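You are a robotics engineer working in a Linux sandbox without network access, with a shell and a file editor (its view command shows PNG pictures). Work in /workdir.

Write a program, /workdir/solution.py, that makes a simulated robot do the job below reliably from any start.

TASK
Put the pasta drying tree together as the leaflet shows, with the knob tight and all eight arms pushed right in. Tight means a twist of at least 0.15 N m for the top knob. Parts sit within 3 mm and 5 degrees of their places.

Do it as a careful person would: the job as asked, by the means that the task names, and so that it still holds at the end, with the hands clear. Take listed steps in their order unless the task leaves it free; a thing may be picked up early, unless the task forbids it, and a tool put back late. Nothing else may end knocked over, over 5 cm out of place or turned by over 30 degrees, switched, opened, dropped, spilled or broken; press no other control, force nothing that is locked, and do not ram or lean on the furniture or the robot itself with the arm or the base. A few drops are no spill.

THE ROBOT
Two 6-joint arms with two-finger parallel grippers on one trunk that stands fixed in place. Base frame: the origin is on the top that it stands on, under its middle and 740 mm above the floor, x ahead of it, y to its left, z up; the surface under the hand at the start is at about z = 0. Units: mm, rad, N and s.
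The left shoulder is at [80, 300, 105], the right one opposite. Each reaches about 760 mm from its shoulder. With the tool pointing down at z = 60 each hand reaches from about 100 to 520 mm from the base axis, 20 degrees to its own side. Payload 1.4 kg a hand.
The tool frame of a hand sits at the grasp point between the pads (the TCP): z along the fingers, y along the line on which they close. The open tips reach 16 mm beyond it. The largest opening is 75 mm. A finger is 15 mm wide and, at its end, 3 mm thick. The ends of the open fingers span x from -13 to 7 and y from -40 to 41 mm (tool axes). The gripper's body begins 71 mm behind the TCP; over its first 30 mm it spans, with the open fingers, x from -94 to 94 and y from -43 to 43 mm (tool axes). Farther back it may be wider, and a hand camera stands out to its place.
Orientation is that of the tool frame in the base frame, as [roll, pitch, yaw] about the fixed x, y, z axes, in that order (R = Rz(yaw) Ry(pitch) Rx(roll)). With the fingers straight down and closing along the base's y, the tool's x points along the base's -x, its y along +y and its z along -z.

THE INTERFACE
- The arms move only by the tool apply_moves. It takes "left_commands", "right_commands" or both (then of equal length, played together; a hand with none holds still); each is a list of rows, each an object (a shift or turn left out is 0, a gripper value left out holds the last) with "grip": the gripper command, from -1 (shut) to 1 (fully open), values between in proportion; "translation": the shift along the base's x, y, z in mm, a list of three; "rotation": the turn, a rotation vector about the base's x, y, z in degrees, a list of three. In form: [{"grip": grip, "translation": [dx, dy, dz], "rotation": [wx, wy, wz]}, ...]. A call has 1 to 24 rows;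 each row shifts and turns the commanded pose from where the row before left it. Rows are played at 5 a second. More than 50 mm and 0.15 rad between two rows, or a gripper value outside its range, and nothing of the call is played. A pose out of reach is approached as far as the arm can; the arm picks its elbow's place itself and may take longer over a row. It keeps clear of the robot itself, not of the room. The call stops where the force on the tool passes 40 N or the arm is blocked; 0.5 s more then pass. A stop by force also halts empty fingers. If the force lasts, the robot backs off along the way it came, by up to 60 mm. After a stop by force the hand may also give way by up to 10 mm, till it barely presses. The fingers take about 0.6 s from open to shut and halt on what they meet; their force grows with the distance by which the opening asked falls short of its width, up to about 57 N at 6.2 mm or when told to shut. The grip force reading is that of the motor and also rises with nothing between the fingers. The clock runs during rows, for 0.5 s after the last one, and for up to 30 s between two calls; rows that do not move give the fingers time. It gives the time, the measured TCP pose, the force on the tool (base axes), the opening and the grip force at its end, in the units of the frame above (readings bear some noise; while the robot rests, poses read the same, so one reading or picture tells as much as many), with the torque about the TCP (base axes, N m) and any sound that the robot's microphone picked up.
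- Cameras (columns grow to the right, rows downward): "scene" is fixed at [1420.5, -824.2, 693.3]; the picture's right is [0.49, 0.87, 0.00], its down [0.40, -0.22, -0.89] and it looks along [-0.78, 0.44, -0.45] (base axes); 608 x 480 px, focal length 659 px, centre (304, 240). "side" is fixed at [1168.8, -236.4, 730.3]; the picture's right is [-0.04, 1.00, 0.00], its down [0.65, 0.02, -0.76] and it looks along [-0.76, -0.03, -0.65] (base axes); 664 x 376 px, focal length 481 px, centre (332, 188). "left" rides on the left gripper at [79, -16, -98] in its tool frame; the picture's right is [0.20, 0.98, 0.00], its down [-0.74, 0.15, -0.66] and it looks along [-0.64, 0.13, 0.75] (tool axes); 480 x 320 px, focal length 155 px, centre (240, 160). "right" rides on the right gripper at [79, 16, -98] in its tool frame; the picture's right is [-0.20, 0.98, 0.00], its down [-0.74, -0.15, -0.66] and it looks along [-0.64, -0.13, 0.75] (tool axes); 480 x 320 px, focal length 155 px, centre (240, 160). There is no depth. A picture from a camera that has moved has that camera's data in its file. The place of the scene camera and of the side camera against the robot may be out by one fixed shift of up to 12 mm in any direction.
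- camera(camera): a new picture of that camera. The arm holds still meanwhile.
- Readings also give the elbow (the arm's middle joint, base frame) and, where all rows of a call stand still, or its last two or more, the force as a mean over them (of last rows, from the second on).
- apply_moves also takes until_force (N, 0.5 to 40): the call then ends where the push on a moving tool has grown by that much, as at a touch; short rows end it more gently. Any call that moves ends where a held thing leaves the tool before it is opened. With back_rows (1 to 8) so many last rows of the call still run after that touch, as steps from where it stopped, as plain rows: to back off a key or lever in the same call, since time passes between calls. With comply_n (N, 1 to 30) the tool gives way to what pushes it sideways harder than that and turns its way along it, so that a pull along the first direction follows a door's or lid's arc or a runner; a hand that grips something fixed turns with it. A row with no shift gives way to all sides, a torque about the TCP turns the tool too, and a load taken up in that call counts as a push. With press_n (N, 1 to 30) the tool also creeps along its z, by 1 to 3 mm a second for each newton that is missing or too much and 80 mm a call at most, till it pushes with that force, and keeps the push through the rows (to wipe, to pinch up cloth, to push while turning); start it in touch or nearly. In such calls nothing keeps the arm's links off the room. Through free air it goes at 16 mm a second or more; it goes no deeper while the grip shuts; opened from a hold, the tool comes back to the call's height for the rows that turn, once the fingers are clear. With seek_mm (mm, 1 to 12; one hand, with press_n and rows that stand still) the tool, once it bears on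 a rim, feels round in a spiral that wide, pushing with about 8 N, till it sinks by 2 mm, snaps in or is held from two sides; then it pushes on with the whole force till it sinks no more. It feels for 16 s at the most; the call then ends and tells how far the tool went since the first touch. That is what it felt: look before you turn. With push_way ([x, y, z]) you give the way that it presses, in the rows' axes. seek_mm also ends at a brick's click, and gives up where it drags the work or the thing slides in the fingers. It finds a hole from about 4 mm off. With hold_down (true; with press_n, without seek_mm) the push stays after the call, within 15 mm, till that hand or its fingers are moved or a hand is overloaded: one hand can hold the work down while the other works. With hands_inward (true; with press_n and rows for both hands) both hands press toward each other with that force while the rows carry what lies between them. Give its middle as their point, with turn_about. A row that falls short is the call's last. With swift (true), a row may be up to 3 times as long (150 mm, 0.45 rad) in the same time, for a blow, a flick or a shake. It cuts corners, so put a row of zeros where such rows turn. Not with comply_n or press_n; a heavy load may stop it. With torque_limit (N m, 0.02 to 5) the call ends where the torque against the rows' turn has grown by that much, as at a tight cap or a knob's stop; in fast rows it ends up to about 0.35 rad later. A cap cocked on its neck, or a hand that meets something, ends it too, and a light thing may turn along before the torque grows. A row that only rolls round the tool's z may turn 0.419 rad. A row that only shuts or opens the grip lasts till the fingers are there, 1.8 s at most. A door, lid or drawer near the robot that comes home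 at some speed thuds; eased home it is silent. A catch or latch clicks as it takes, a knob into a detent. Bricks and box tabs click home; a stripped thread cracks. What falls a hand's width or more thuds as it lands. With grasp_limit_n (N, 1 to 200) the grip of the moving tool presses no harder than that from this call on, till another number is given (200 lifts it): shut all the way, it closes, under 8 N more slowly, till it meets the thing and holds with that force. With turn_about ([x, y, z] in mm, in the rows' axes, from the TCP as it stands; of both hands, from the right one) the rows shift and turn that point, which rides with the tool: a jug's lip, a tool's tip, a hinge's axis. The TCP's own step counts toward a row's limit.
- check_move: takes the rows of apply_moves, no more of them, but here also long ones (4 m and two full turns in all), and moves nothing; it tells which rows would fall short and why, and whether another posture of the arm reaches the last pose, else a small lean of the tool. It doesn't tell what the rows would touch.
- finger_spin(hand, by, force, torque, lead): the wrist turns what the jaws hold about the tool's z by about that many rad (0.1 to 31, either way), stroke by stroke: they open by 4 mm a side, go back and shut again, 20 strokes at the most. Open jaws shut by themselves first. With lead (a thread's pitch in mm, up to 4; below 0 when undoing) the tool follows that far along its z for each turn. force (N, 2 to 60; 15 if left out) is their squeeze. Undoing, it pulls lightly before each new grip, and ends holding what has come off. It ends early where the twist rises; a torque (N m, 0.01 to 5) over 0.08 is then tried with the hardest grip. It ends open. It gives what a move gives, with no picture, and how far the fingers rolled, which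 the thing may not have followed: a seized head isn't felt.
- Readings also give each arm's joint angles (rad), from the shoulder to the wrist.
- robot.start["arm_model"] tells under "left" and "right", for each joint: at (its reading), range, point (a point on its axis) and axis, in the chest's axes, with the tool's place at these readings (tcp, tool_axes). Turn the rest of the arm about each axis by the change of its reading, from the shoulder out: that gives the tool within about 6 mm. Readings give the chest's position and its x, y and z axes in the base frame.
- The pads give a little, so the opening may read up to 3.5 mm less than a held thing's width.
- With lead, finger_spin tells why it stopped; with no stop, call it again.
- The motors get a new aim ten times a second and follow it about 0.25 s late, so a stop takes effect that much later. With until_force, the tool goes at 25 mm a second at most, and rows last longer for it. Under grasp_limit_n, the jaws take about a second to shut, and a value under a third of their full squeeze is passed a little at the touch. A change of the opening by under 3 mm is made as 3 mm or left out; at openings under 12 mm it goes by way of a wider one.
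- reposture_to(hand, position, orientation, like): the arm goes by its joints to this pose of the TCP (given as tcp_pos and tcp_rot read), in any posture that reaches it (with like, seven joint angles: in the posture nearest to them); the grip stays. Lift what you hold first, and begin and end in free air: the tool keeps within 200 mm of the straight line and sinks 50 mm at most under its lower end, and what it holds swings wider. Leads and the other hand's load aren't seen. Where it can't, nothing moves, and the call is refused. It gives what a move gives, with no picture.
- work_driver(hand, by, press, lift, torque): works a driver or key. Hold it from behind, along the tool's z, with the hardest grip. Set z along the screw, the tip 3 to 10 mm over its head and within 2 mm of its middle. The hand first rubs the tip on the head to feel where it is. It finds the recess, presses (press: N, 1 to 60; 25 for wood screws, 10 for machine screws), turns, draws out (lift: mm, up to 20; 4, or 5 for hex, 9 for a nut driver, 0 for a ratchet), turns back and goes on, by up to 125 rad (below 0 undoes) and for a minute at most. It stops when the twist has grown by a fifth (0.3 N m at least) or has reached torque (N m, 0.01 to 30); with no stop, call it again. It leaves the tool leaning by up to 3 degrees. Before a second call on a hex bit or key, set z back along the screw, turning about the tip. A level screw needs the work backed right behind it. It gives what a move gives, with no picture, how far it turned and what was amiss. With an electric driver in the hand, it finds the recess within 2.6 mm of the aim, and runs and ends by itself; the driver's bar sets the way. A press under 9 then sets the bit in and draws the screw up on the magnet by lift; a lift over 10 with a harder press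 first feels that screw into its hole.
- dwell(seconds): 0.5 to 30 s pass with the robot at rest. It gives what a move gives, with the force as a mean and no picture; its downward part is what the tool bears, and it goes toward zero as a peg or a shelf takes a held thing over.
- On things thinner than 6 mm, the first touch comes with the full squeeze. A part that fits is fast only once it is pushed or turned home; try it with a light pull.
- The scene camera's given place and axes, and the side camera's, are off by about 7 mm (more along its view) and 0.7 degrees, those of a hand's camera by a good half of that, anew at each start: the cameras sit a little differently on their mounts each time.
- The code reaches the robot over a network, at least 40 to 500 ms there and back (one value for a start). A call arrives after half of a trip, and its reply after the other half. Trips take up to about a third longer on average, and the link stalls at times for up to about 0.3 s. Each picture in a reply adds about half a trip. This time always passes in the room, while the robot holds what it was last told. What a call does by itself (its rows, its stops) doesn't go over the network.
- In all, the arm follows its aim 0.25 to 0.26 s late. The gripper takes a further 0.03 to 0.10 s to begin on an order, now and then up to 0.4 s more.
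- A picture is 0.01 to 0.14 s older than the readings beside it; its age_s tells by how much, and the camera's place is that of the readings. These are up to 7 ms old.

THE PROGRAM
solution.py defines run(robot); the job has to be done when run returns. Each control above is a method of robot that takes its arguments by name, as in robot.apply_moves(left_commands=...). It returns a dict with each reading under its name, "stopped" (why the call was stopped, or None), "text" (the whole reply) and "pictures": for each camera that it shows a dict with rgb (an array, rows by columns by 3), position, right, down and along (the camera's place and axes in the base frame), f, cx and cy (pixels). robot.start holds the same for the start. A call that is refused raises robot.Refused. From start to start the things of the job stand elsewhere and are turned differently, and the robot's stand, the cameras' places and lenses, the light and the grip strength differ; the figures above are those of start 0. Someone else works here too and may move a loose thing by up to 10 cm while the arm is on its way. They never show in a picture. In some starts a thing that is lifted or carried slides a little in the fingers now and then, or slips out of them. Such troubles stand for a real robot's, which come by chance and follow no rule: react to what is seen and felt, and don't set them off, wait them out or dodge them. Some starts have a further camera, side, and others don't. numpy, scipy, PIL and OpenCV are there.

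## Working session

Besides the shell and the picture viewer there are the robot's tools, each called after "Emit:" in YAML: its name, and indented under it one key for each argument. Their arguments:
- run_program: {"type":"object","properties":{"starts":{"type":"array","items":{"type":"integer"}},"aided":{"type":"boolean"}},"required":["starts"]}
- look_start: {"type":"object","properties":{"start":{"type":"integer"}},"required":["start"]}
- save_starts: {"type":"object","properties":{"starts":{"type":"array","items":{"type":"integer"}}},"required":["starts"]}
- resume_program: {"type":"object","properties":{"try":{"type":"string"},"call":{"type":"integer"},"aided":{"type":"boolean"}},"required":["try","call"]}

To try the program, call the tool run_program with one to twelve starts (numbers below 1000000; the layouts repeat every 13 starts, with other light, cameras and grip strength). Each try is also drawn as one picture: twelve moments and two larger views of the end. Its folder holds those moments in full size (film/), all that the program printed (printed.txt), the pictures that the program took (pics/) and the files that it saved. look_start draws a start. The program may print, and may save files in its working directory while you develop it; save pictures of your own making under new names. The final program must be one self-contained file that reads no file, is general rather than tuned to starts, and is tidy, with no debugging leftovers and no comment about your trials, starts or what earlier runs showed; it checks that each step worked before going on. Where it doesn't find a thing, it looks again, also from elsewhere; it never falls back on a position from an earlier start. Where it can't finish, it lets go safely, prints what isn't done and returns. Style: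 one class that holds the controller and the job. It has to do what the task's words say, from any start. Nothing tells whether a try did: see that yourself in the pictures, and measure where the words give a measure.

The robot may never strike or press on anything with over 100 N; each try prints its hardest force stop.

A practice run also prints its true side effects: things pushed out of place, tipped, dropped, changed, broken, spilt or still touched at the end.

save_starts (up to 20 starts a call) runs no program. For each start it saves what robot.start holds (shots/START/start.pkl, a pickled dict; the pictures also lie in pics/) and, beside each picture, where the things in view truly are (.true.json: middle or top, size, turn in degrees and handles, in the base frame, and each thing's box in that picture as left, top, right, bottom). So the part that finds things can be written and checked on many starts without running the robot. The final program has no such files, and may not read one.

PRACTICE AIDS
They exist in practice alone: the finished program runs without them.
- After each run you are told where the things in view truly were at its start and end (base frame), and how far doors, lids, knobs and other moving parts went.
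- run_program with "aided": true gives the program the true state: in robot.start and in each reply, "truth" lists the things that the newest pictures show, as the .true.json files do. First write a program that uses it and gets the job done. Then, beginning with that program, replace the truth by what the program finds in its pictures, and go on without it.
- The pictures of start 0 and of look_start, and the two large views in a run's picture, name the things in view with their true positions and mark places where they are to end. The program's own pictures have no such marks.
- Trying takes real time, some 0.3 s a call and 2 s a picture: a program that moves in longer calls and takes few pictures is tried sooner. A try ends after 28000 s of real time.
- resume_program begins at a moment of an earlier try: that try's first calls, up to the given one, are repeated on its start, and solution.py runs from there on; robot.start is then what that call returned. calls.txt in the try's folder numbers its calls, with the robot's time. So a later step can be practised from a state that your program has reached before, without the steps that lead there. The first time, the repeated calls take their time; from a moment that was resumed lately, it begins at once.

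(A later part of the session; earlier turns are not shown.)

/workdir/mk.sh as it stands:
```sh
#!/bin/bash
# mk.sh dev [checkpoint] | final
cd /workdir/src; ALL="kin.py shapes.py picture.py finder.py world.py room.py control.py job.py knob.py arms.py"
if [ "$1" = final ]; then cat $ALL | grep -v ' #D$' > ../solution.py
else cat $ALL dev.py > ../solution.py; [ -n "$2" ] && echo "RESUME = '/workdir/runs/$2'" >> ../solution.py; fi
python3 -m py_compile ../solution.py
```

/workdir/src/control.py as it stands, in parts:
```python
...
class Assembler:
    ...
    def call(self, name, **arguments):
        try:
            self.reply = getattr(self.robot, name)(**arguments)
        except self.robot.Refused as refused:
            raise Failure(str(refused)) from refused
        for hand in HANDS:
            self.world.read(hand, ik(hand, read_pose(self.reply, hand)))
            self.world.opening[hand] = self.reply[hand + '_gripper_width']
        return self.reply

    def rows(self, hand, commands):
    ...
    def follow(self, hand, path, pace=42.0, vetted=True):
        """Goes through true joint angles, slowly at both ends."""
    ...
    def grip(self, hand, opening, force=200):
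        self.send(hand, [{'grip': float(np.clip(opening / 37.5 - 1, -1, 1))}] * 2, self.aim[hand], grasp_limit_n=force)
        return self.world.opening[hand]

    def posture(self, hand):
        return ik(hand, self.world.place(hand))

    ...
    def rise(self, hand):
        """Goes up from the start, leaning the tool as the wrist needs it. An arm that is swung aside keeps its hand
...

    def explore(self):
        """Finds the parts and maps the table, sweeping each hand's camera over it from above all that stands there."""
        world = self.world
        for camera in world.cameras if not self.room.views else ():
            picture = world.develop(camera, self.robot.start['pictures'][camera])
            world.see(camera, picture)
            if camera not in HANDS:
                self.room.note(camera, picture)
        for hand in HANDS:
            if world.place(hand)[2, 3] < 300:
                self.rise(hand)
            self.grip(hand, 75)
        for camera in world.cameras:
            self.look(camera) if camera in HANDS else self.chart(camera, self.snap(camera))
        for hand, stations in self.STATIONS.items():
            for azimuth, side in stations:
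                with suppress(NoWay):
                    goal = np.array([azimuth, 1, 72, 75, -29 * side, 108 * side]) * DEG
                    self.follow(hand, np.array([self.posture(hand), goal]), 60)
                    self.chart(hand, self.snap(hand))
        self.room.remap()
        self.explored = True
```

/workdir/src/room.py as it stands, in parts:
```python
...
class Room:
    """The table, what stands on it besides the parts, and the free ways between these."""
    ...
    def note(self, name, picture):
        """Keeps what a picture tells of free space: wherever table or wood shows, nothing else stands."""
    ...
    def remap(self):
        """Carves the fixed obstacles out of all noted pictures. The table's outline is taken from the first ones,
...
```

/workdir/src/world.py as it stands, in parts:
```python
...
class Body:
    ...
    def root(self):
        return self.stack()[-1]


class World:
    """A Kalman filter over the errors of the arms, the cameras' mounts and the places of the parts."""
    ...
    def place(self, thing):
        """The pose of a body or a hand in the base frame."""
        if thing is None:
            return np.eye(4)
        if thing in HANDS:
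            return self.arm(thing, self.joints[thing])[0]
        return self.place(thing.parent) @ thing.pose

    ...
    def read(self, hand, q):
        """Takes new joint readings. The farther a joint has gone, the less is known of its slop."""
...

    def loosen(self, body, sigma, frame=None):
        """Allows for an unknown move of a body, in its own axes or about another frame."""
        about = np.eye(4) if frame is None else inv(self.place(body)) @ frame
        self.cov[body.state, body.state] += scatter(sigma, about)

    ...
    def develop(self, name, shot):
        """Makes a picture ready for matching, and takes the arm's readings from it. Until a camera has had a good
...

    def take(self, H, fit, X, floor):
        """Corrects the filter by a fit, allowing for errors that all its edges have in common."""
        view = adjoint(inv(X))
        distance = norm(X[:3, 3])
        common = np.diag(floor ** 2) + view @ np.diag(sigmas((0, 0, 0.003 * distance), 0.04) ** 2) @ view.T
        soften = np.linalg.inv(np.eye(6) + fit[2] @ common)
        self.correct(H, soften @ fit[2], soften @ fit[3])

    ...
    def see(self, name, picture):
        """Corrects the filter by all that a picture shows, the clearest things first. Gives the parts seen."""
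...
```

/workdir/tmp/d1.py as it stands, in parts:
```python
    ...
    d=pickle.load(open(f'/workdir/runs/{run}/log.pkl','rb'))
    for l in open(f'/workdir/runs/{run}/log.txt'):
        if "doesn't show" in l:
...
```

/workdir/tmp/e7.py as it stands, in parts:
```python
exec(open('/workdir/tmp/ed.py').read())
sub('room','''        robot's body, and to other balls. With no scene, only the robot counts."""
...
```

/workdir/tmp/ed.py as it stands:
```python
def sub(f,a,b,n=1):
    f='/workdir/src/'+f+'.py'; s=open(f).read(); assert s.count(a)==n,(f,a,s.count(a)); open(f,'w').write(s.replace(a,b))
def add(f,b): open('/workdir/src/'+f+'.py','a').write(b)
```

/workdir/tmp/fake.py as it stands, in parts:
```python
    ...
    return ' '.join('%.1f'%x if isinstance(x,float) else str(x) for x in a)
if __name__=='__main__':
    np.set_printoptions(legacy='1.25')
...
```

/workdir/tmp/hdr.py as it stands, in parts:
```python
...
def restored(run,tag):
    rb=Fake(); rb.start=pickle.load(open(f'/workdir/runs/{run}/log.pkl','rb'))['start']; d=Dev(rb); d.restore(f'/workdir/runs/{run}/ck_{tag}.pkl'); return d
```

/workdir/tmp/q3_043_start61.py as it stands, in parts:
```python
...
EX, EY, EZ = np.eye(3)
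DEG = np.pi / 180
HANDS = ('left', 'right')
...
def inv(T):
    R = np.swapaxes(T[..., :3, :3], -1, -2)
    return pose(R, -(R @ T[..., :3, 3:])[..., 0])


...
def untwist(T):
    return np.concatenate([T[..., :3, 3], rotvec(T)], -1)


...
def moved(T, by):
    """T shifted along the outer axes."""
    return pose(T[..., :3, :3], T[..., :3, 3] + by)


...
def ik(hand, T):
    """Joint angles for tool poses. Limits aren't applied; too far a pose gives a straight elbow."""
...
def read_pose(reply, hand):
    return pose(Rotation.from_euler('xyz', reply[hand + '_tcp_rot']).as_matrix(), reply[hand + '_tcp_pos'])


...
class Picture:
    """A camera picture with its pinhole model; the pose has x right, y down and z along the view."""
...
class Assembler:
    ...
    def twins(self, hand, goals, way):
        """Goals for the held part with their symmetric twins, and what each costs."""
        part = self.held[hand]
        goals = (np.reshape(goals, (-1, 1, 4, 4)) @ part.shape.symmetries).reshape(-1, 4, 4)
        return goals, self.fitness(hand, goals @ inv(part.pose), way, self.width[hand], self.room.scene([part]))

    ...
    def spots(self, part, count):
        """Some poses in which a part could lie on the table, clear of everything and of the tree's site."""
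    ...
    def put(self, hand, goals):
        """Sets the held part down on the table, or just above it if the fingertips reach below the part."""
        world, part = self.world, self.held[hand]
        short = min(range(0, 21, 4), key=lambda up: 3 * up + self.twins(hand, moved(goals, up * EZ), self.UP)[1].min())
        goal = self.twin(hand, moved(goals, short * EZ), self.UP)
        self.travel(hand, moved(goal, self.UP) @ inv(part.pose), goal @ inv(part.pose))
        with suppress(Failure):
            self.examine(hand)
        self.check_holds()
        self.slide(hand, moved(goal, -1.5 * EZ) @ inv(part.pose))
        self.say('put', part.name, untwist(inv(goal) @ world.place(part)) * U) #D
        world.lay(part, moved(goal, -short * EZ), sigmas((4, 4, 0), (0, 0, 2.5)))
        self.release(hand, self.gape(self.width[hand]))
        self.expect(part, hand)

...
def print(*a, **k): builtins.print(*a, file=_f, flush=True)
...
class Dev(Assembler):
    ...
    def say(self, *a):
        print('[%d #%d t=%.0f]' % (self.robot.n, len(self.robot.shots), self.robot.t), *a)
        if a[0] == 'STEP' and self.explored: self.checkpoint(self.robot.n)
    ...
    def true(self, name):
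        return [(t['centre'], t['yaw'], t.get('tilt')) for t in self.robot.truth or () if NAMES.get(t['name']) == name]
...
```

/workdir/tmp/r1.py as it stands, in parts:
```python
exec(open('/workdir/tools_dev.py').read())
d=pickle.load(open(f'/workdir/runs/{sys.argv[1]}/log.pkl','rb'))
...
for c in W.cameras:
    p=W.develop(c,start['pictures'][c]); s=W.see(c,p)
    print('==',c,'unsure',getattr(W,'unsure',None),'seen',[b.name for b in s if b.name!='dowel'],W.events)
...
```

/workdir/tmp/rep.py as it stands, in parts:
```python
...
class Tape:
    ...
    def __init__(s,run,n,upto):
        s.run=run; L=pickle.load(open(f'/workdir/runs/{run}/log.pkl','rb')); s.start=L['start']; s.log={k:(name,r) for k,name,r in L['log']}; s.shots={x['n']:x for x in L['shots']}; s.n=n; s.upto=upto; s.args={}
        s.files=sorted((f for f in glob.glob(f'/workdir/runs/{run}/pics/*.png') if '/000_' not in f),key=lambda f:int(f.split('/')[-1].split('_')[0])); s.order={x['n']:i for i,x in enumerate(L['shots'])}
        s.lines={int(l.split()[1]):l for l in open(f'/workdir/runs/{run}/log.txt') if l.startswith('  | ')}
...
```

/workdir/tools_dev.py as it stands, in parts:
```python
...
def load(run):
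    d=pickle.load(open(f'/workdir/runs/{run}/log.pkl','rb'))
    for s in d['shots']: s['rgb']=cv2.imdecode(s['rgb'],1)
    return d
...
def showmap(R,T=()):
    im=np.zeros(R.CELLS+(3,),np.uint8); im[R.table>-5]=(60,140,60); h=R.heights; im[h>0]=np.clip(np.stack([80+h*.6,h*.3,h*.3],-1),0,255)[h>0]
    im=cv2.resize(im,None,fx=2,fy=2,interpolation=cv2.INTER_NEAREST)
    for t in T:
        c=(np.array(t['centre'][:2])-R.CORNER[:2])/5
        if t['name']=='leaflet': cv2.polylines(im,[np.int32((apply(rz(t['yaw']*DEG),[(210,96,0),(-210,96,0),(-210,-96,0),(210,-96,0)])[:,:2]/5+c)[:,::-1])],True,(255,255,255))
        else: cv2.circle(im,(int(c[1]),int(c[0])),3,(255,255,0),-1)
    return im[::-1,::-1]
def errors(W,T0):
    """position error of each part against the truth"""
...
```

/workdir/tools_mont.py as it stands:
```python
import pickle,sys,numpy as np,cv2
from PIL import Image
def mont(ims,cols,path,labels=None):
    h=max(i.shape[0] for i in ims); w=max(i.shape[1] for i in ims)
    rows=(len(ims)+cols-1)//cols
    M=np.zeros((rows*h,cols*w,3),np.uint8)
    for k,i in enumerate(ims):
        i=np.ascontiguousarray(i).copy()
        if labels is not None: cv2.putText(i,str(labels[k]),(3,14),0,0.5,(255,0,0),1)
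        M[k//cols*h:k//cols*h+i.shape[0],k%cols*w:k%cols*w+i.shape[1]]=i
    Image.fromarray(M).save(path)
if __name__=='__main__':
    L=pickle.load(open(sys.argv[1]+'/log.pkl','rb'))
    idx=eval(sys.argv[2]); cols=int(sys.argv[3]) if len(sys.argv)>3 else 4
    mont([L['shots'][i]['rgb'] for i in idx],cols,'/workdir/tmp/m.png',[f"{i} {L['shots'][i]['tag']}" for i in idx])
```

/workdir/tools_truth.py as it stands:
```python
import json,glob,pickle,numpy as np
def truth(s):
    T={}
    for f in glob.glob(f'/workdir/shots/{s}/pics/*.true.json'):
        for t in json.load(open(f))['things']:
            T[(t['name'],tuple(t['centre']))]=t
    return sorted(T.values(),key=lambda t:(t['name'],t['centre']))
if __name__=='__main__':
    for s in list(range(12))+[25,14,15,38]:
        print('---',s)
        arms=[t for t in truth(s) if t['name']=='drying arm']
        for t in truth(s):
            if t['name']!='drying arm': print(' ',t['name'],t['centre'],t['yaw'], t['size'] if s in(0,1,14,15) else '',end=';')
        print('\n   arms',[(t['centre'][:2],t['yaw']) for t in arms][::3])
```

```bash
cd /workdir; cat > tmp/r2.py <<'EOF'
# offline exploration test: r2.py VARIANT [runs...]
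exec(open('/workdir/tools_dev.py').read())
import glob,json,re,os
def layout_truth(L):
    L={12:25}.get(L,L); things={}
    for f in glob.glob(f'/workdir/shots/{L}/pics/*.true.json'):
        for t in json.load(open(f))['things']: things[t['name'],tuple(t['centre'])]=t
    return list(things.values())
def cached(run):
    p=f'/workdir/tmp/ex/{run}.pkl'
    if not os.path.exists(p):
        d=pickle.load(open(f'/workdir/runs/{run}/log.pkl','rb'))
        n=int(re.findall(r'#(\d+) t=\d+\] STEP lay',open(f'/workdir/runs/{run}/log.txt').read())[0])
        files=sorted((f for f in glob.glob(f'/workdir/runs/{run}/pics/*.png') if '/000_' not in f),key=lambda f:int(f.split('/')[-1].split('_')[0]))
        shots=[dict({k:s[k] for k in s if k not in('parts','truth','camera')},rgb=cv2.imread(files[i])[...,::-1].copy()) for i,s in enumerate(d['shots'][:n])]
        os.makedirs('/workdir/tmp/ex',exist_ok=True); pickle.dump((d['start'],shots),open(p,'wb'))
    return pickle.load(open(p,'rb'))
def feed(W,s,ev):
    for h in HANDS: W.read(h,s['joints'][h]); W.opening[h]=s['opening'][h]
    seen=W.see(s['cam'],W.develop(s['cam'],s)); ev+=[(s['cam'],)+e[:2] for e in W.events if e[0]=='nudged' or e[3]]
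    return seen
def sequence(start,shots,variant):
    W=World(start,np.random.default_rng(0))
    first=[dict(start['pictures'][c],cam=c,joints=dict(W.joints),opening=dict(W.opening)) for c in W.cameras]
    allp=first+shots; hands=[s for s in allp if s['cam'] in HANDS]; over=[s for s in allp if s['cam'] not in HANDS]
    return W,allp,hands,over
def report(run,W,ev,allp,extra=''):
    E=errors(W,layout_truth(int(run.split('start')[1])%13))
    d=[e[1] for e in E if e[1] is not None]; miss=[e[0] for e in E if e[1] is None]
    cams={c:untwist(inv(Picture(s).pose)@W.cameras[c].pose)*U for s in allp for c in [s['cam']] if c not in HANDS}
    chi=max(np.abs(W.errors[h][:12]/np.r_[np.full(3,3.2),np.full(3,.85*DEG),World.ARM_SIGMA[6:12]]).max() for h in HANDS)
    print(run,'err med %.1f max %.1f'%(np.median(d),max(d)),'missing',miss,'events',len(ev),'chi %.1f'%chi,*['%s %s'%(c,np.round(v,1)) for c,v in cams.items()],extra,flush=True)
RUNS=[r.split('/')[-1] for n in ('038','039','041','042','043','044') for r in sorted(glob.glob(f'/workdir/runs/{n}_start*')) if os.path.exists(r+'/log.pkl')]
if __name__=='__main__' and len(sys.argv)>1 and sys.argv[0].endswith('r2.py'):
    variant=sys.argv[1]
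    for run in sys.argv[2:] or RUNS:
        start,shots=cached(run); W,allp,hands,over=sequence(start,shots,variant); ev=[]
        for s in {'A':allp,'C':hands+over}[variant[0]]: feed(W,s,ev)
        report(run,W,ev,allp)
EOF
time ./py tmp/r2.py A 044_start67 044_start65 2>&1 | sed 's/  */ /g'; time ./py tmp/r2.py C 044_start67 044_start65 2>&1 | sed 's/  */ /g'
```

```text
044_start67 err med 26.2 max 118.1 missing [] events 9 chi 5.1 scene [-3.6 8.4 2.3 0.1 -0.2 -0.6] side [-6. -7.9 -1.4 1.6 0.1 -0.9] 
044_start65 err med 5.4 max 7.9 missing [] events 0 chi 2.2 scene [ -7.2 7.6 -15.2 0.1 0.9 0.4] side [ -2.1 -3.6 -15.4 0. 0.5 0.4] 
044_start67 err med 5.1 max 6.1 missing [] events 0 chi 1.4 scene [ -2.9 8.3 -17. -0.6 -0.1 -0.5] side [ 1.7 2.2 -6.3 -0. -0.8 -0.3] 
044_start65 err med 5.9 max 7.3 missing [] events 0 chi 2.6 scene [ -7.7 9.2 -15.6 0.2 0.9 0.4] side [ -2. -0.2 -16.8 0.2 0.5 0.4] 
real	0m13.993s
user	0m13.644s
sys	0m0.359s

real	0m14.064s
user	0m13.553s
sys	0m0.577s
```

```bash
cd /workdir; timeout 570 ./py tmp/r2.py A > tmp/rA.txt 2>&1 & sleep 100; cd /workdir; timeout 470 ./py tmp/r2.py C > tmp/rC.txt 2>&1; wait; cut -d' ' -f1-12 tmp/rA.txt | sed 's/ scene.*//' > tmp/rA2; cut -d' ' -f2-12 tmp/rC.txt | sed 's/ scene.*//' > tmp/rC2; paste tmp/rA2 tmp/rC2
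```

```text
038_start14 err med 3.8 max 6.9 missing [] events 0 chi 1.7	err med 3.7 max 5.9 missing [] events 0 chi 1.8
038_start16 err med 8.4 max 9.8 missing [] events 0 chi 2.4	err med 8.2 max 11.3 missing [] events 0 chi 1.7
038_start17 err med 4.8 max 15.3 missing [] events 0 chi 0.9	err med 2.1 max 5.6 missing [] events 0 chi 1.3
038_start18 err med 2.4 max 7.5 missing [] events 0 chi 2.3	err med 2.7 max 7.2 missing [] events 0 chi 2.4
038_start19 err med 3.0 max 4.8 missing [] events 0 chi 1.1	err med 4.3 max 7.2 missing [] events 0 chi 1.1
038_start20 err med 10.6 max 11.9 missing [] events 0 chi 3.7	err med 14.7 max 22.9 missing [] events 5 chi 1.9
038_start21 err med 6.1 max 11.0 missing [] events 0 chi 3.3	err med 6.9 max 11.7 missing [] events 0 chi 3.1
038_start22 err med 3.8 max 6.2 missing [] events 0 chi 1.2	err med 8.3 max 265.6 missing [] events 1 chi 3.0
038_start23 err med 6.8 max 10.4 missing [] events 1 chi 1.1	err med 6.9 max 10.5 missing [] events 0 chi 1.1
038_start24 err med 2.9 max 5.4 missing [] events 0 chi 0.8	err med 3.5 max 79.0 missing [] events 0 chi 0.8
038_start25 err med 2.7 max 5.4 missing [] events 1 chi 1.1	err med 3.1 max 4.9 missing [] events 0 chi 0.9
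038_start26 err med 6.2 max 7.5 missing [] events 0 chi 2.4	err med 7.0 max 9.5 missing [] events 0 chi 2.0
039_start27 err med 5.6 max 10.3 missing [] events 0 chi 1.2	err med 4.8 max 7.4 missing [] events 0 chi 1.6
039_start28 err med 4.5 max 6.8 missing [] events 0 chi 1.4	err med 4.2 max 6.6 missing [] events 0 chi 1.4
039_start29 err med 8.3 max 10.7 missing [] events 0 chi 1.7	err med 6.9 max 10.0 missing [] events 0 chi 1.7
039_start30 err med 2.9 max 5.5 missing [] events 0 chi 1.5	err med 3.1 max 5.8 missing [] events 0 chi 1.6
039_start31 err med 3.5 max 7.2 missing [] events 1 chi 2.2	err med 4.7 max 9.9 missing [] events 0 chi 2.2
039_start32 err med 4.5 max 5.9 missing [] events 0 chi 1.1	err med 4.7 max 7.9 missing [] events 0 chi 1.1
039_start33 err med 5.7 max 9.6 missing [] events 4 chi 4.8	err med 12.6 max 14.3 missing [] events 0 chi 3.4
039_start34 err med 5.0 max 8.9 missing [] events 0 chi 3.9	err med 5.3 max 9.1 missing [] events 0 chi 3.7
039_start35 err med 3.0 max 4.1 missing [] events 0 chi 1.0	err med 2.6 max 3.4 missing [] events 0 chi 1.0
039_start36 err med 7.7 max 8.9 missing [] events 0 chi 1.2	err med 8.5 max 10.0 missing [] events 0 chi 1.2
039_start37 err med 3.1 max 5.7 missing [] events 0 chi 0.8	err med 3.1 max 79.8 missing [] events 0 chi 0.8
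041_start38 err med 2.2 max 4.3 missing [] events 5 chi 1.2	err med 3.6 max 6.0 missing [] events 0 chi 1.1
041_start40 err med 4.1 max 8.3 missing [] events 0 chi 1.4	err med 4.6 max 9.6 missing [] events 0 chi 1.2
041_start41 err med 3.5 max 7.0 missing [] events 1 chi 1.5	err med 7.0 max 9.8 missing [] events 0 chi 1.5
041_start43 err med 3.0 max 4.9 missing [] events 0 chi 1.9	err med 2.9 max 6.1 missing [] events 0 chi 1.7
041_start45 err med 5.7 max 8.3 missing [] events 0 chi 1.1	err med 4.9 max 8.3 missing [] events 0 chi 1.1
041_start46 err med 12.9 max 14.3 missing [] events 0 chi 3.3	err med 14.0 max 16.1 missing [] events 0 chi 2.9
041_start47 err med 5.8 max 9.4 missing [] events 0 chi 3.5	err med 7.0 max 12.1 missing [] events 0 chi 3.2
041_start48 err med 3.9 max 8.1 missing [] events 0 chi 1.0	err med 3.9 max 5.4 missing [] events 0 chi 0.9
041_start50 err med 2.5 max 4.0 missing [] events 0 chi 0.7	err med 2.8 max 78.1 missing [] events 0 chi 0.7
042_start39 err med 5.4 max 7.7 missing [] events 0 chi 1.9	err med 6.3 max 7.3 missing [] events 0 chi 2.1
042_start42 err med 5.5 max 9.7 missing [] events 0 chi 1.8	err med 6.5 max 10.4 missing [] events 0 chi 1.7
042_start44 err med 2.7 max 5.3 missing [] events 1 chi 2.3	err med 2.6 max 6.8 missing [] events 0 chi 2.5
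042_start49 err med 10.0 max 12.5 missing [] events 1 chi 1.1	err med 8.6 max 11.2 missing [] events 0 chi 1.1
042_start53 err med 4.0 max 7.4 missing [] events 0 chi 1.8	err med 4.3 max 61.8 missing [] events 0 chi 1.6
042_start56 err med 2.8 max 5.4 missing [] events 0 chi 1.7	err med 2.4 max 5.3 missing [] events 0 chi 1.5
042_start77 err med 2.3 max 4.2 missing [] events 0 chi 1.0	err med 2.4 max 4.5 missing [] events 0 chi 1.0
042_start90 err med 2.2 max 4.4 missing [] events 0 chi 0.9	err med 3.1 max 4.8 missing [] events 0 chi 0.9
043_start52 err med 4.0 max 10.2 missing [] events 0 chi 1.4	err med 4.1 max 9.4 missing [] events 0 chi 1.8
043_start54 err med 2.7 max 4.6 missing [] events 1 chi 1.4	err med 3.3 max 6.6 missing [] events 1 chi 1.5
043_start55 err med 8.4 max 12.2 missing [] events 0 chi 1.6	err med 6.8 max 11.3 missing [] events 0 chi 1.6
043_start57 err med 3.6 max 7.6 missing [] events 0 chi 2.4	err med 14.9 max 25.9 missing [] events 7 chi 2.7
043_start58 err med 4.3 max 7.8 missing [] events 0 chi 1.1	err med 4.2 max 6.9 missing [] events 0 chi 1.1
043_start59 err med 12.7 max 14.7 missing [] events 0 chi 2.8	err med 13.4 max 14.7 missing [] events 0 chi 3.0
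043_start60 err med 6.0 max 9.9 missing [] events 0 chi 3.6	err med 5.5 max 9.0 missing [] events 0 chi 3.4
043_start61 err med 5.0 max 9.4 missing [] events 0 chi 1.5	err med 4.6 max 6.5 missing [] events 1 chi 1.7
043_start62 err med 5.2 max 8.8 missing [] events 1 chi 1.1	err med 8.9 max 12.9 missing [] events 0 chi 1.1
043_start63 err med 2.1 max 4.6 missing [] events 1 chi 1.3	err med 4.9 max 74.3 missing [] events 3 chi 1.4
044_start129 err med 2.5 max 4.6 missing [] events 0 chi 0.9	err med 3.2 max 5.7 missing [] events 0 chi 1.4
044_start65 err med 5.4 max 7.9 missing [] events 0 chi 2.2	err med 5.9 max 7.3 missing [] events 0 chi 2.6
044_start66 err med 4.8 max 10.8 missing [] events 0 chi 1.5	err med 4.4 max 8.2 missing [] events 1 chi 1.4
044_start67 err med 26.2 max 118.1 missing [] events 9 chi 5.1	err med 5.1 max 6.1 missing [] events 0 chi 1.4
044_start68 err med 8.8 max 11.5 missing [] events 0 chi 1.4	err med 9.6 max 12.1 missing [] events 1 chi 1.3
044_start69 err med 3.2 max 5.4 missing [] events 0 chi 1.5	err med 2.6 max 6.4 missing [] events 0 chi 1.4
044_start70 err med 3.6 max 6.5 missing [] events 1 chi 2.4	err med 5.3 max 11.6 missing [] events 2 chi 2.3
044_start71 err med 5.8 max 8.2 missing [] events 0 chi 1.1	err med 5.8 max 9.2 missing [] events 0 chi 1.1
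044_start72 err med 11.8 max 13.2 missing [] events 0 chi 3.0	err med 14.8 max 17.1 missing [] events 0 chi 2.6
044_start74 err med 4.5 max 6.3 missing [] events 0 chi 1.2	err med 4.1 max 6.1 missing [] events 0 chi 1.2
```

```bash
cd /workdir; cat > tmp/r3.py <<'EOF'
exec(open('/workdir/tmp/r2.py').read().split("if __name__")[0])
half=int(sys.argv[1])
pick=[r for r in RUNS if r.split('start')[1] in '67 20 22 24 37 50 53 57 63 33 38 70 17 46 72 62 41 34 65 66 54 25 31 44'.split()]
for run in pick[half::2]:
    start,shots=cached(run); out=[]
    for variant in 'ACDE':
        W,allp,hands,over=sequence(start,shots,variant); ev=[]
        late=[s for s in over if 'n' in s]
        order={'A':allp,'C':hands+over,'D':allp[::-1],'E':late[::-1]+hands[::-1]+over[:len(late)]}[variant]
        n=0; big=0
        for s in order:
            seen=feed(W,s,ev); n+=len(seen); big+=len([p for p in seen if p.name!='dowel'])
        E=errors(W,layout_truth(int(run.split('start')[1])%13)); d=[e[1] if e[1] is not None else 999 for e in E]
        out.append('%s n%3d b%3d e%d (%4.1f %3.0f %s)'%(variant,n,big,len(ev),np.median(d),max(d),E[np.argmax(d)][0][:4] if max(d)>20 else '    '))
    print(run[-8:],' | '.join(out),flush=True)
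EOF
timeout 570 ./py tmp/r3.py 0 > tmp/rA.txt 2>&1 & cd /workdir; timeout 570 ./py tmp/r3.py 1 > tmp/rC.txt 2>&1; wait; cat tmp/rA.txt tmp/rC.txt
```

```text
_start17 A n 51 b 31 e0 ( 4.8  15     ) | C n117 b 66 e0 ( 2.1   6     ) | D n126 b 69 e0 ( 1.8   5     ) | E n119 b 69 e1 ( 1.7  13     )
_start22 A n 53 b 32 e0 ( 3.8   6     ) | C n 64 b 38 e1 ( 8.3 266 coll) | D n108 b 59 e0 ( 4.1   6     ) | E n106 b 58 e0 ( 3.3   4     )
_start25 A n135 b 77 e1 ( 2.7   5     ) | C n143 b 77 e0 ( 3.1   5     ) | D n140 b 80 e1 ( 3.8   5     ) | E n139 b 80 e0 ( 3.8   5     )
_start33 A n139 b 76 e4 ( 5.7  10     ) | C n134 b 75 e0 (12.6  14     ) | D n 92 b 55 e5 (12.3  17     ) | E n145 b 81 e0 (12.8  14     )
_start37 A n160 b 88 e0 ( 3.1   6     ) | C n149 b 77 e0 ( 3.1  80 post) | D n156 b 84 e0 ( 3.5   5     ) | E n160 b 88 e0 ( 3.5   5     )
_start41 A n145 b 88 e1 ( 3.5   7     ) | C n131 b 80 e0 ( 7.0  10     ) | D n148 b 86 e0 ( 3.8   6     ) | E n142 b 89 e10 ( 5.3   7     )
_start50 A n141 b 82 e0 ( 2.5   4     ) | C n137 b 70 e0 ( 2.8  78 post) | D n151 b 82 e0 ( 2.4   4     ) | E n154 b 85 e0 ( 2.3   3     )
_start53 A n144 b 81 e0 ( 4.0   7     ) | C n147 b 77 e0 ( 4.3  62 post) | D n127 b 72 e0 ( 4.5   9     ) | E n158 b 85 e0 ( 3.8   8     )
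_start57 A n 77 b 42 e0 ( 3.6   8     ) | C n101 b 54 e7 (14.9  26 dowe) | D n110 b 63 e1 ( 8.7  11     ) | E n140 b 85 e0 ( 3.4   7     )
_start63 A n143 b 84 e1 ( 2.1   5     ) | C n140 b 71 e3 ( 4.9  74 post) | D n144 b 80 e0 ( 2.0   3     ) | E n158 b 86 e0 ( 1.7   3     )
_start66 A n103 b 65 e0 ( 4.8  11     ) | C n149 b 81 e1 ( 4.4   8     ) | D n133 b 77 e0 ( 4.0   7     ) | E n122 b 74 e0 ( 3.8   6     )
_start70 A n113 b 72 e1 ( 3.6   7     ) | C n125 b 74 e2 ( 5.3  12     ) | D n140 b 85 e1 ( 4.2   8     ) | E n137 b 85 e1 ( 3.9   8     )
_start20 A n125 b 70 e0 (10.6  12     ) | C n118 b 63 e5 (14.7  23 dowe) | D n115 b 65 e3 ( 2.0   6     ) | E n150 b 83 e0 (11.4  14     )
_start24 A n151 b 86 e0 ( 2.9   5     ) | C n140 b 70 e0 ( 3.5  79 post) | D n145 b 81 e0 ( 3.9   6     ) | E n157 b 87 e0 ( 4.3   6     )
_start31 A n146 b 86 e1 ( 3.5   7     ) | C n141 b 78 e0 ( 4.7  10     ) | D n149 b 87 e0 ( 4.6   9     ) | E n153 b 89 e0 ( 2.6   7     )
_start34 A n 97 b 57 e0 ( 5.0   9     ) | C n114 b 61 e0 ( 5.3   9     ) | D n123 b 66 e0 ( 5.4   9     ) | E n112 b 64 e0 ( 4.9   8     )
_start38 A n126 b 73 e5 ( 2.2   4     ) | C n139 b 78 e0 ( 3.6   6     ) | D n 98 b 54 e1 ( 3.3   5     ) | E n142 b 79 e0 ( 3.3   5     )
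_start46 A n140 b 80 e0 (12.9  14     ) | C n119 b 72 e0 (14.0  16     ) | D n 99 b 65 e1 ( 1.9   4     ) | E n144 b 82 e0 (10.7  12     )
_start44 A n148 b 86 e1 ( 2.7   5     ) | C n141 b 77 e0 ( 2.6   7     ) | D n139 b 78 e1 ( 7.1   9     ) | E n160 b 94 e0 ( 3.2   7     )
_start54 A n139 b 84 e1 ( 2.7   5     ) | C n141 b 85 e1 ( 3.3   7     ) | D n128 b 81 e0 ( 3.8  11     ) | E n152 b 90 e0 ( 2.7   5     )
_start62 A n116 b 74 e1 ( 5.2   9     ) | C n140 b 79 e0 ( 8.9  13     ) | D n134 b 79 e0 ( 8.3  12     ) | E n132 b 79 e0 ( 6.8  10     )
_start65 A n121 b 73 e0 ( 5.4   8     ) | C n131 b 70 e0 ( 5.9   7     ) | D n133 b 76 e0 ( 6.8  10     ) | E n136 b 80 e0 ( 5.8   7     )
_start67 A n 52 b 26 e9 (26.2 118 knob) | C n152 b 84 e0 ( 5.1   6     ) | D n130 b 82 e1 ( 3.6   6     ) | E n160 b 91 e0 ( 4.3   6     )
_start72 A n149 b 82 e0 (11.8  13     ) | C n145 b 76 e0 (14.8  17     ) | D n141 b 78 e0 (13.1  14     ) | E n143 b 83 e0 (12.6  13     )
```

```bash
cd /workdir; ls runs/044_start67/ck*; cat tmp/hdr.py; cat tmp/fake.py; cat > tmp/r4.py <<'EOF'
exec(open('/workdir/tmp/hdr.py').read())
d=restored('044_start67',198)
W=d.world; part=d.held['right']; print(part.name, untwist(part.pose)*U, W.errors['right'][:12]*np.r_[U,[57.3]*6])
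print('tool in part', inv(part.pose))
S=d.spots(part,400); print(S[:5,:3,3], d.room.table.max())
for up in (0,8,20):
    g,c=d.twins('right',moved(S,up*EZ),d.UP); print(up,np.isfinite(c).sum(),c.min())
EOF
./py tmp/r4.py
```

```text
runs/044_start67/ck_140.pkl
runs/044_start67/ck_155.pkl
runs/044_start67/ck_170.pkl
runs/044_start67/ck_177.pkl
runs/044_start67/ck_184.pkl
runs/044_start67/ck_191.pkl
runs/044_start67/ck_198.pkl
runs/044_start67/ck_31.pkl
runs/044_start67/ck_47.pkl
exec(open('/workdir/tools_dev.py').read())
src=open('/workdir/solution.py').read().replace("open('log.txt', 'w')","sys.stdout"); exec(compile(src,'/workdir/solution.py','exec'))
class Fake: Refused=Exception
def offline(run):
    L=load(run); rb=Fake(); rb.start=L['start']; d=Dev(rb); d.cheat(); W=d.world
    for c in ('scene','side'): p=W.develop(c,rb.start['pictures'][c]); W.see(c,p); d.room.note(c,p)
    for sh in L['shots'][:12]: p=replay(W,sh); W.see(sh['cam'],p); d.room.note(sh['cam'],p)
    d.room.remap(); return d
def restored(run,tag):
    rb=Fake(); rb.start=pickle.load(open(f'/workdir/runs/{run}/log.pkl','rb'))['start']; d=Dev(rb); d.restore(f'/workdir/runs/{run}/ck_{tag}.pkl'); return d
"""Kinematic dry run: real survey pictures replayed, then perfect motion and sight."""
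import sys,os,time,pickle,traceback
exec(open('/workdir/tools_dev.py').read())
exec(compile(''.join(open(f'/workdir/src/{f}.py').read() for f in ('control','job','knob','arms')),'asm','exec'))
def surveyed(s):
    L=load(f'031_start{s}' if s!=4 else '011_start4')
    class R: start=L['start']; Refused=KeyError
    d=Fake(R); W=d.world; c=f'/workdir/tmp/map{s}.npz'
    for cam in W.cameras:
        p=W.develop(cam,L['start']['pictures'][cam]); W.see(cam,p)
        if cam not in HANDS: d.room.note(cam,p)
    for sh in sorted(L['shots'][:-10],key=lambda sh:sh['cam'] in HANDS)+L['shots'][-10:]:
        p=replay(W,sh); W.see(sh['cam'],p)
        if sh['cam'] not in HANDS or any(sh is x for x in L['shots'][-10:]): d.room.note(sh['cam'],p)
    d.room.remap(); d.explored=True
    if s==6: W.lay(W.part['knob'],shift(-146,61),sigmas(1,1))
    for h in HANDS: d.aim[h]=fk(h,W.joints[h])
    return d
class Fake(Assembler):
    TRIES=2
    t=0; verbose=False; least=99
    def say(self,*a):
        if self.verbose or a[0] in ('FETCH','FAILURE','site','TIGHTEN','arc','first turn','PAIR') : self.out.append(a)
        if self.verbose: print('[%.0f]'%self.t,*a,flush=True)
    def true(self,n): return ''
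    def truth_in(self,*a): return ''
    def call(self,name,**k): return self.reply
    def play(self,hand,commands,vetted=True):
        self.t+=0.2*len(commands)+0.8*np.ceil(len(commands)/24)
        self.world.joints[hand]=commands[-1]; self.aim[hand]=fk(hand,commands[-1])
        k=self.world.part['knob']; self.reply=dict(self.reply); self.reply[hand+'_moment']=[0,0,0.9*(k.fitted and k.pose[2,3]<292)]; self.reply[OTHER[hand]+'_moment']=[0,0,0]
        if leeway(commands).min()<1.2*DEG: self.out.append(('LIMIT',hand,np.round(commands[leeway(commands).argmin()]/DEG)))
    def effort(self,hand,q): return 0*q
    def track(self,hand,r): return r
    def settle(self,hand,T,*a,**k): self.t+=5.5; self.world.joints[hand]=self.world.readings_for(hand,T); self.aim[hand]=fk(hand,self.world.joints[hand])
    ease=settle
    def take(self,hand,part,grasp,width,*a): self.w=width; super().take(hand,part,grasp,width,*a)
    def screw(self,*a): self.w=34; super().screw(*a)
    def grip(self,hand,o,force=200): self.t+=2; self.world.opening[hand]=o or self.w; return o or self.w
    def look(self,*cams):
        self.t+=0.6*len(cams); W=self.world
        for h,d in self.held.items():
            if d and d.name=='dowel' and getattr(self,'sock',None):
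                X=inv(self.mouth(self.sock))@W.place(d); deep=85-X[2,3]
                if deep>17 and norm(X[:2,3])<5: f=W.part['lower foot']; f.pose=moved(f.pose,-(deep-17)*self.mouth(self.sock)[:3,2])
        return set(W.parts)
    def chart(self,c,p): self.out.append(('chart',c)); return self.look(c)
    def snap(self,c): return None
    def scout(self,place,*a):
        super().scout(place,*a); R=self.room
        if place[0]<50: R.set_heights(R.heights*(norm(R.cells-place[:2])>140)*(norm(R.cells-[-60,60])>130))
    def choose(self,part,start,goal):
        r=Assembler.choose(part,start,goal); h=r[1]; t=part.shape.grasps[2]+start[h][0]+goal[h][0]; b=t.argmin(); self.split=(h,round(start[h][0][b],1),round(goal[h][0][b],1),{k:(round(start[k][0].min(),1),round(goal[k][0].min(),1)) for k in HANDS}); return r
    def fetch(self,part,goals,way=Assembler.UP):
        if self.verbose and not any(self.held.values()): self.choose(part,self.rates_here(part),self.rates(part,goals,way)); self.say('SPLIT',self.split,self.world.place(part)[:3,3].round())
        return super().fetch(part,goals,way)
    def plant(self,hand,socket): self.sock=socket; super().plant(hand,socket); self.sock=None
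    def watch(self,*a):
        c=super().watch(*a)
        if len(c)<2: self.out.append(('unwatched',self.held[c[0]].name))
        return c
def brief(a):
    if a[0]=='FETCH': return f"{a[1]}:{a[3][0]}{a[2][6:]}"+(f"/{a[4][7:]}" if a[5] else '')
    if a[0]=='site': return 'site %d %d %d'%a[2:5]+str([n[0] for n in a[5] if n[1]>.5])
    if a[0]=='chart': return 'c'+a[1][0]
    if a[0]=='PAIR': return 'P%s%d<%d %s'%(a[1][0][0],a[1][1],a[2],'%d'%a[4].max())
    return ' '.join('%.1f'%x if isinstance(x,float) else str(x) for x in a)
if __name__=='__main__':
    np.set_printoptions(legacy='1.25')
    for s in [int(a) for a in sys.argv[1:] if a!='-v'] or (0,1,2,3,4,5,6,7,8,9,10,11,25):
        t0=time.time(); Fake.verbose='-v' in sys.argv; d=surveyed(s); d.out=[]
        try: d.assemble()
        except Exception: traceback.print_exc()
        print('==',s,'cpu %.0f robot %.0f'%(time.time()-t0,d.t),' | '.join(map(brief,d.out)),flush=True)
upper foot [ 28.59  -2.9  -13.97 176.51  -0.18 -22.79] [-3.69  7.34 -3.13  1.01 -1.55 -0.07 -0.83  0.01 -0.9  -0.02  1.54  1.45]
tool in part [[  0.97  -0.01  -0.25 -31.22]
 [  0.    -1.     0.04  -2.47]
 [ -0.25  -0.03  -0.97  -6.35]
 [  0.     0.     0.     1.  ]]
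[[ 340.21 -330.86   30.  ]
 [ 200.17 -217.29   20.  ]
 [ 239.74 -249.14   20.  ]
 [ 263.86 -358.76   20.  ]
 [ 392.21 -278.98   20.  ]] 260.7397274136177
0 0 inf
8 0 inf
20 0 inf
```

```bash
cd /workdir; python3 - <<'EOF'
exec(open('/workdir/tmp/ed.py').read())
sub('control','''        for hand in HANDS:
            self.world.read(hand, ik(hand, read_pose(self.reply, hand)))
            self.world.opening[hand] = self.reply[hand + '_gripper_width']
        return self.reply
''','''        self.world.hear(self.reply)
        return self.reply
''')
sub('world','''    def loosen(self, body, sigma, frame=None):''','''    def hear(self, reply):
        """Takes both arms' readings from a reply of the robot."""
        for hand in HANDS:
            self.read(hand, ik(hand, read_pose(reply, hand)))
            self.opening[hand] = reply[hand + '_gripper_width']

    def loosen(self, body, sigma, frame=None):''')
sub('world','''    def take(self, H, fit, X, floor):''','''    def recall(self, records):
        """Goes through kept pictures, with the arms as they were then. Gives each one developed, and its camera."""
        for name, shot, reply in records:
            self.hear(reply)
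            yield name, self.develop(name, shot)

    def take(self, H, fit, X, floor):''')
s=open('/workdir/src/control.py').read()
i=s.index('    def explore(self):')
s=s[:i]+'''    def record(self, camera):
        """Takes a picture to be kept with the readings of its time."""
        return camera, self.robot.camera(camera=camera)['pictures'][camera], self.reply

    def sweep(self):
        """Takes each hand's camera over the table, above all that stands there. Gives the records."""
        records = []
        for hand, stations in self.STATIONS.items():
            for azimuth, side in stations:
                with suppress(NoWay):
                    goal = np.array([azimuth, 1, 72, 75, -29 * side, 108 * side]) * DEG
                    self.follow(hand, np.array([self.posture(hand), goal]), 60)
                    records.append(self.record(hand))
        return records

    def explore(self):
        """Finds the parts and maps the table. As a false match in the first picture would lead all later ones astray,
        the pictures are studied in several orders, and the order in which most parts are seen again is kept."""
        for hand in HANDS:
            if self.world.place(hand)[2, 3] < 300:
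                self.rise(hand)
            self.grip(hand, 75)
        start = self.robot.start
        first = {camera: (camera, shot, start) for camera, shot in start['pictures'].items()}
        far, near = [self.record(camera) for camera in self.overheads], [self.record(hand) for hand in HANDS]
        swept = self.sweep()
        near = [first.pop(hand) for hand in HANDS] + near + swept
        merits = {}
        for order in (far + near, far[::-1] + near[::-1], near + far, near[::-1] + far[::-1]):
            world = World(start, self.rng)
            merits[world] = sum(len(world.see(*seen)) for seen in world.recall(order))
        self.say('ORDERS', list(merits.values())) #D
        self.world = max(merits, key=merits.get)
        self.room = Room(self.world, self.rng)
        for seen in self.world.recall([*first.values(), *far, *swept]):
            self.room.note(*seen)
        self.world.hear(self.reply)
        self.room.remap()
        self.explored = True
'''
open('/workdir/src/control.py','w').write(s)
sub('job','''min(range(0, 21, 4), key=lambda up: 3 * up + self.twins(hand, moved(goals, up * EZ), self.UP)[1].min())''','''min((0, 4, 8, 12, 16, 20, 35),
                    key=lambda up: 3 * up + self.twins(hand, moved(goals, up * EZ), self.UP)[1].min())''')
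EOF
grep -n "self.world\b" src/room.py | head -20; grep -n "room.views\|\.hints" src/*.py
```

```text
16:        self.world, self.rng = world, rng
45:        kinds = np.where(self.world.covered(name, picture), 0, 1 + free + table).astype(np.uint8)
46:        self.views.append((name, self.world.joints.get(name), picture.f, picture.centre, kinds))
68:            camera = self.world.cameras[name].pose
69:            seen = apply(inv(camera if q is None else self.world.arm(name, q)[0] @ camera), voxels)
117:        parts = self.world.parts + [body for body in self.world.bodies if body.haunts]
118:        return [(part.shape, self.world.place(part)) for part in parts if part not in skip]
161:            read = self.world.rough_readings(hand, fk(hand, q[close]))
163:                                     self.own_room(hand, read + self.world.errors[hand][World.OFFSET], carried) + 5)
209:        rng, mount = self.rng, self.world.cameras[hand].pose
223:                + norm((q - self.world.joints[hand]) * JOINT_REACH) / 900)[keep]
src/control.py:347:        hints = [hint for some in world.hints.values() for hint in some if room.lookup(room.table, hint[None, :2]) > 0]
src/dev.py:64:        self.room.__dict__.setdefault('top', None); self.room.__dict__.setdefault('slack', 0); [a.__dict__.setdefault('haunts', False) for a in self.world.bodies]; self.room.set_heights(self.room.heights); self.room.views = [(*v[:4], cv2.imdecode(v[4], 0)) for v in self.room.views]
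src/world.py:43:        self.bodies, self.cameras, self.mounts, self.hints = [], {}, {}, {}
src/world.py:365:        self.hints[name] = []
src/world.py:375:                self.hints[name].append(finder().ground(centroid(outline), 15))
```

```bash
cd /workdir; ./mk.sh dev; cat > tmp/r5.py <<'EOF'
# offline test of explore() on the recorded pictures of past runs
exec(open('/workdir/tmp/r2.py').read().split("if __name__")[0])
exec(compile(''.join(open(f'/workdir/src/{f}.py').read() for f in ('control','job','knob','arms')),'asm','exec'))
class Off(Assembler):
    def say(self,*a): self.said=a
    def rise(self,*a): pass
    grip=follow=rise
    def record(self,camera):
        s=next(s for s in self.shots if s['cam']==camera); self.shots=[x for x in self.shots if x is not s]
        self.reply=[r for n,k,r in self.log if n<s['n'] and k=='apply_moves'][-1]
        return camera,s,self.reply
half=int(sys.argv[1])
for run in sys.argv[2:] or RUNS[::-1][half::2]:
    start,shots=cached(run)
    class R: Refused=KeyError
    R.start=start; d=Off(R); d.shots=shots; d.log=pickle.load(open(f'/workdir/runs/{run}/log.pkl','rb'))['log']; t0=time.time()
    try: d.explore()
    except StopIteration: print(run,'short'); continue
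    E=errors(d.world,layout_truth(int(run.split('start')[1])%13)); e=[x[1] if x[1] is not None else 999 for x in E]
    print(run,d.said,'err %.1f %.1f'%(np.median(e),max(e)),'unknown',[b.name for b in d.world.bodies if b.shape and not b.root().known],'leaflet %.2f'%d.room.leaflet_fit[0],'table',(d.room.table>0).sum(),'blocked',(d.room.heights>0).sum(),'%.0fs'%(time.time()-t0),flush=True)
    cv2.imwrite(f'/workdir/tmp/ex/{run}.png',showmap(d.room,layout_truth(int(run.split('start')[1])%13)))
EOF
nohup ./py tmp/r5.py 0 > tmp/rA.txt 2>&1 &
cd /workdir; nohup ./py tmp/r5.py 1 > tmp/rC.txt 2>&1 &
cd /workdir; ./st 044_start69 'push in arm 2' | cut -c1-160 | head -n 110
```

```text
[619 #184] STEP push in arm 2 1
[619 #184] PAIR ('pale hub', 3) 6 5.5 [ 7. 7. 8. 6. 11. 4. 9.]
[619 #184] FETCH dowel direct 5.5 left detour inf None
[619 #184] TAKE left dowel [ 1. 3.73 1.04 92.5 70.98 -70.98] [-23.41 19.19 111.62 56.07 19.88 -24.93]
[622 #185] hover [-0.09 0.13 -0.05 -0.01 -0. 0.01] [0.41 0.5 0.41 0.13 0.25 0.29]
[625 #186] at grasp [ 0.64 -1.47 0.32 0.27 -0.06 -0.18]
[628 #187] lifted 11.5 [ 0.95 -0.22 0.97 -0.04 -1.2 0.22] [0.34 0.87 0.54 0.99 0.32 0.53]
[637 #190] PLANT left ('pale hub', 3) ['left', 'right'] [ 2.77 -1.76 -32.1 ] [-84.66 8.4 83.05 57.87 -12.56 95. ]
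[647 #192] centred 3.5
[652 #194] centred 3.4
[659 #196] centred 2.4
[663 #198] pushed [-1. 2.91 -0.93] 
[663 #198] given 3.3
[667 #200] pushed [ 0.83 2.51 -0.97] 
[667 #200] given 7.9
[671 #202] pushed [ 2.04 3.12 -1.1 ] 
[671 #202] given 9.7
[675 #204] pushed [ 1.95 3.36 -1.63] 
[675 #204] given 9.6
[679 #206] pushed [ 1.63 3.06 -1.73] 
[679 #206] given 12.6
[682 #208] pushed [ 3.82 4.15 -11.18] 
[687 #210] centred 3.4
[695 #212] centred 3.8
[699 #214] centred 2.9
[703 #216] pushed [-0.9 1.94 -1.02] 
[703 #216] given 4.1
[708 #218] pushed [ 0.04 0.96 -0.19] 
[708 #218] given 7.9
[713 #220] pushed [ 0.05 0.12 13.26] 
[713 #220] given 0.0
[718 #222] pushed [ 0.5 0.08 15.17] 
[718 #222] given 1.7
[724 #224] pushed [ 0.79 -0.23 14.82] 
[724 #224] given 7.5
[730 #226] pushed [ 0.38 -0.29 14.9 ] 
[730 #226] given 9.2
[736 #228] pushed [ 0.46 0.32 14.7 ] 
[736 #228] given 12.3
[742 #230] pushed [ 0.68 0.21 14.49] 
[742 #230] given 12.3
[748 #232] pushed [ 0.58 0.17 14.46] 
[748 #232] given 12.5
[754 #234] pushed [ 0.47 0.02 14.43] 
[754 #234] given 13.3
[760 #236] pushed [ 0.43 -0.04 14.53] 
[760 #236] given 13.4
[768 #238] event right nudged lower foot (0.57, 152) (0.98, 134) [ 9.1 0.88 0. 0. 0. -0.01]
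[768 #238] event right nudged collar (0.23, 142) (0.9, 145) [ -6.79 -21.01 -0.85 4.7 -1.48 -0.8 ]
[768 #238] pushed [-0.43 -1.4 14.7 ] 
[778 #240] event right nudged pale hub (0.36, 637) (0.86, 642) [-1.76 7.86 -0.3 -1.71 -0.55 -1.99]
[778 #240] event right nudged collar (0.26, 148) (0.98, 144) [ 0.9 -0.49 0.05 -0.39 -0. -0.01]
[778 #240] centred 3.1
[786 #242] centred 5.9
[792 #244] centred 3.2
[796 #246] pushed [ 0.55 4.7 -1.59] 
[796 #246] given 3.3
[802 #248] pushed [ 3.72 3.96 -1.67] 
[802 #248] given 8.3
[808 #250] pushed [-1.33 3.76 -1.75] 
[808 #250] given 8.9
[814 #252] pushed [ 2.64 3.76 -1.61] 
[814 #252] given 9.4
[820 #254] pushed [-0.01 2.69 -1.8 ] 
[820 #254] given 10.1
[824 #256] pushed [ 0.65 1.61 -10.9 ] 
[825 #256] FAILURE an arm doesn't go right in
[825 #256] STEP push in arm 2 2
[840 #263] PLANT left ('pale hub', 1) ['left', 'right'] [ 7.76 -1.96 -30.77] [-36.45 28.79 69.56 32.35 37.55 -59.95]
[852 #265] centred 2.6
[855 #266] event left nudged upper foot (0.56, 96) (0.87, 138) [-1.21 -1.38 -0. -0. 0. -0.41]
[856 #267] centred 1.8
[862 #269] centred 2.5
[866 #271] pushed [-5.39 -0.52 -2.62] 
[866 #271] given 5.9
[872 #273] pushed [-1.83 -1.48 -1.99] 
[872 #273] given 8.2
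[878 #275] pushed [ 0.65 -0.17 6.16] 
[878 #275] given 4.7
[884 #277] pushed [ 0.62 0.34 15.31] 
[884 #277] given 5.4
[890 #279] pushed [ 0.57 0.05 15.57] 
[890 #279] given 8.3
[894 #281] PLANTED ('pale hub', 1) 15.7 
```

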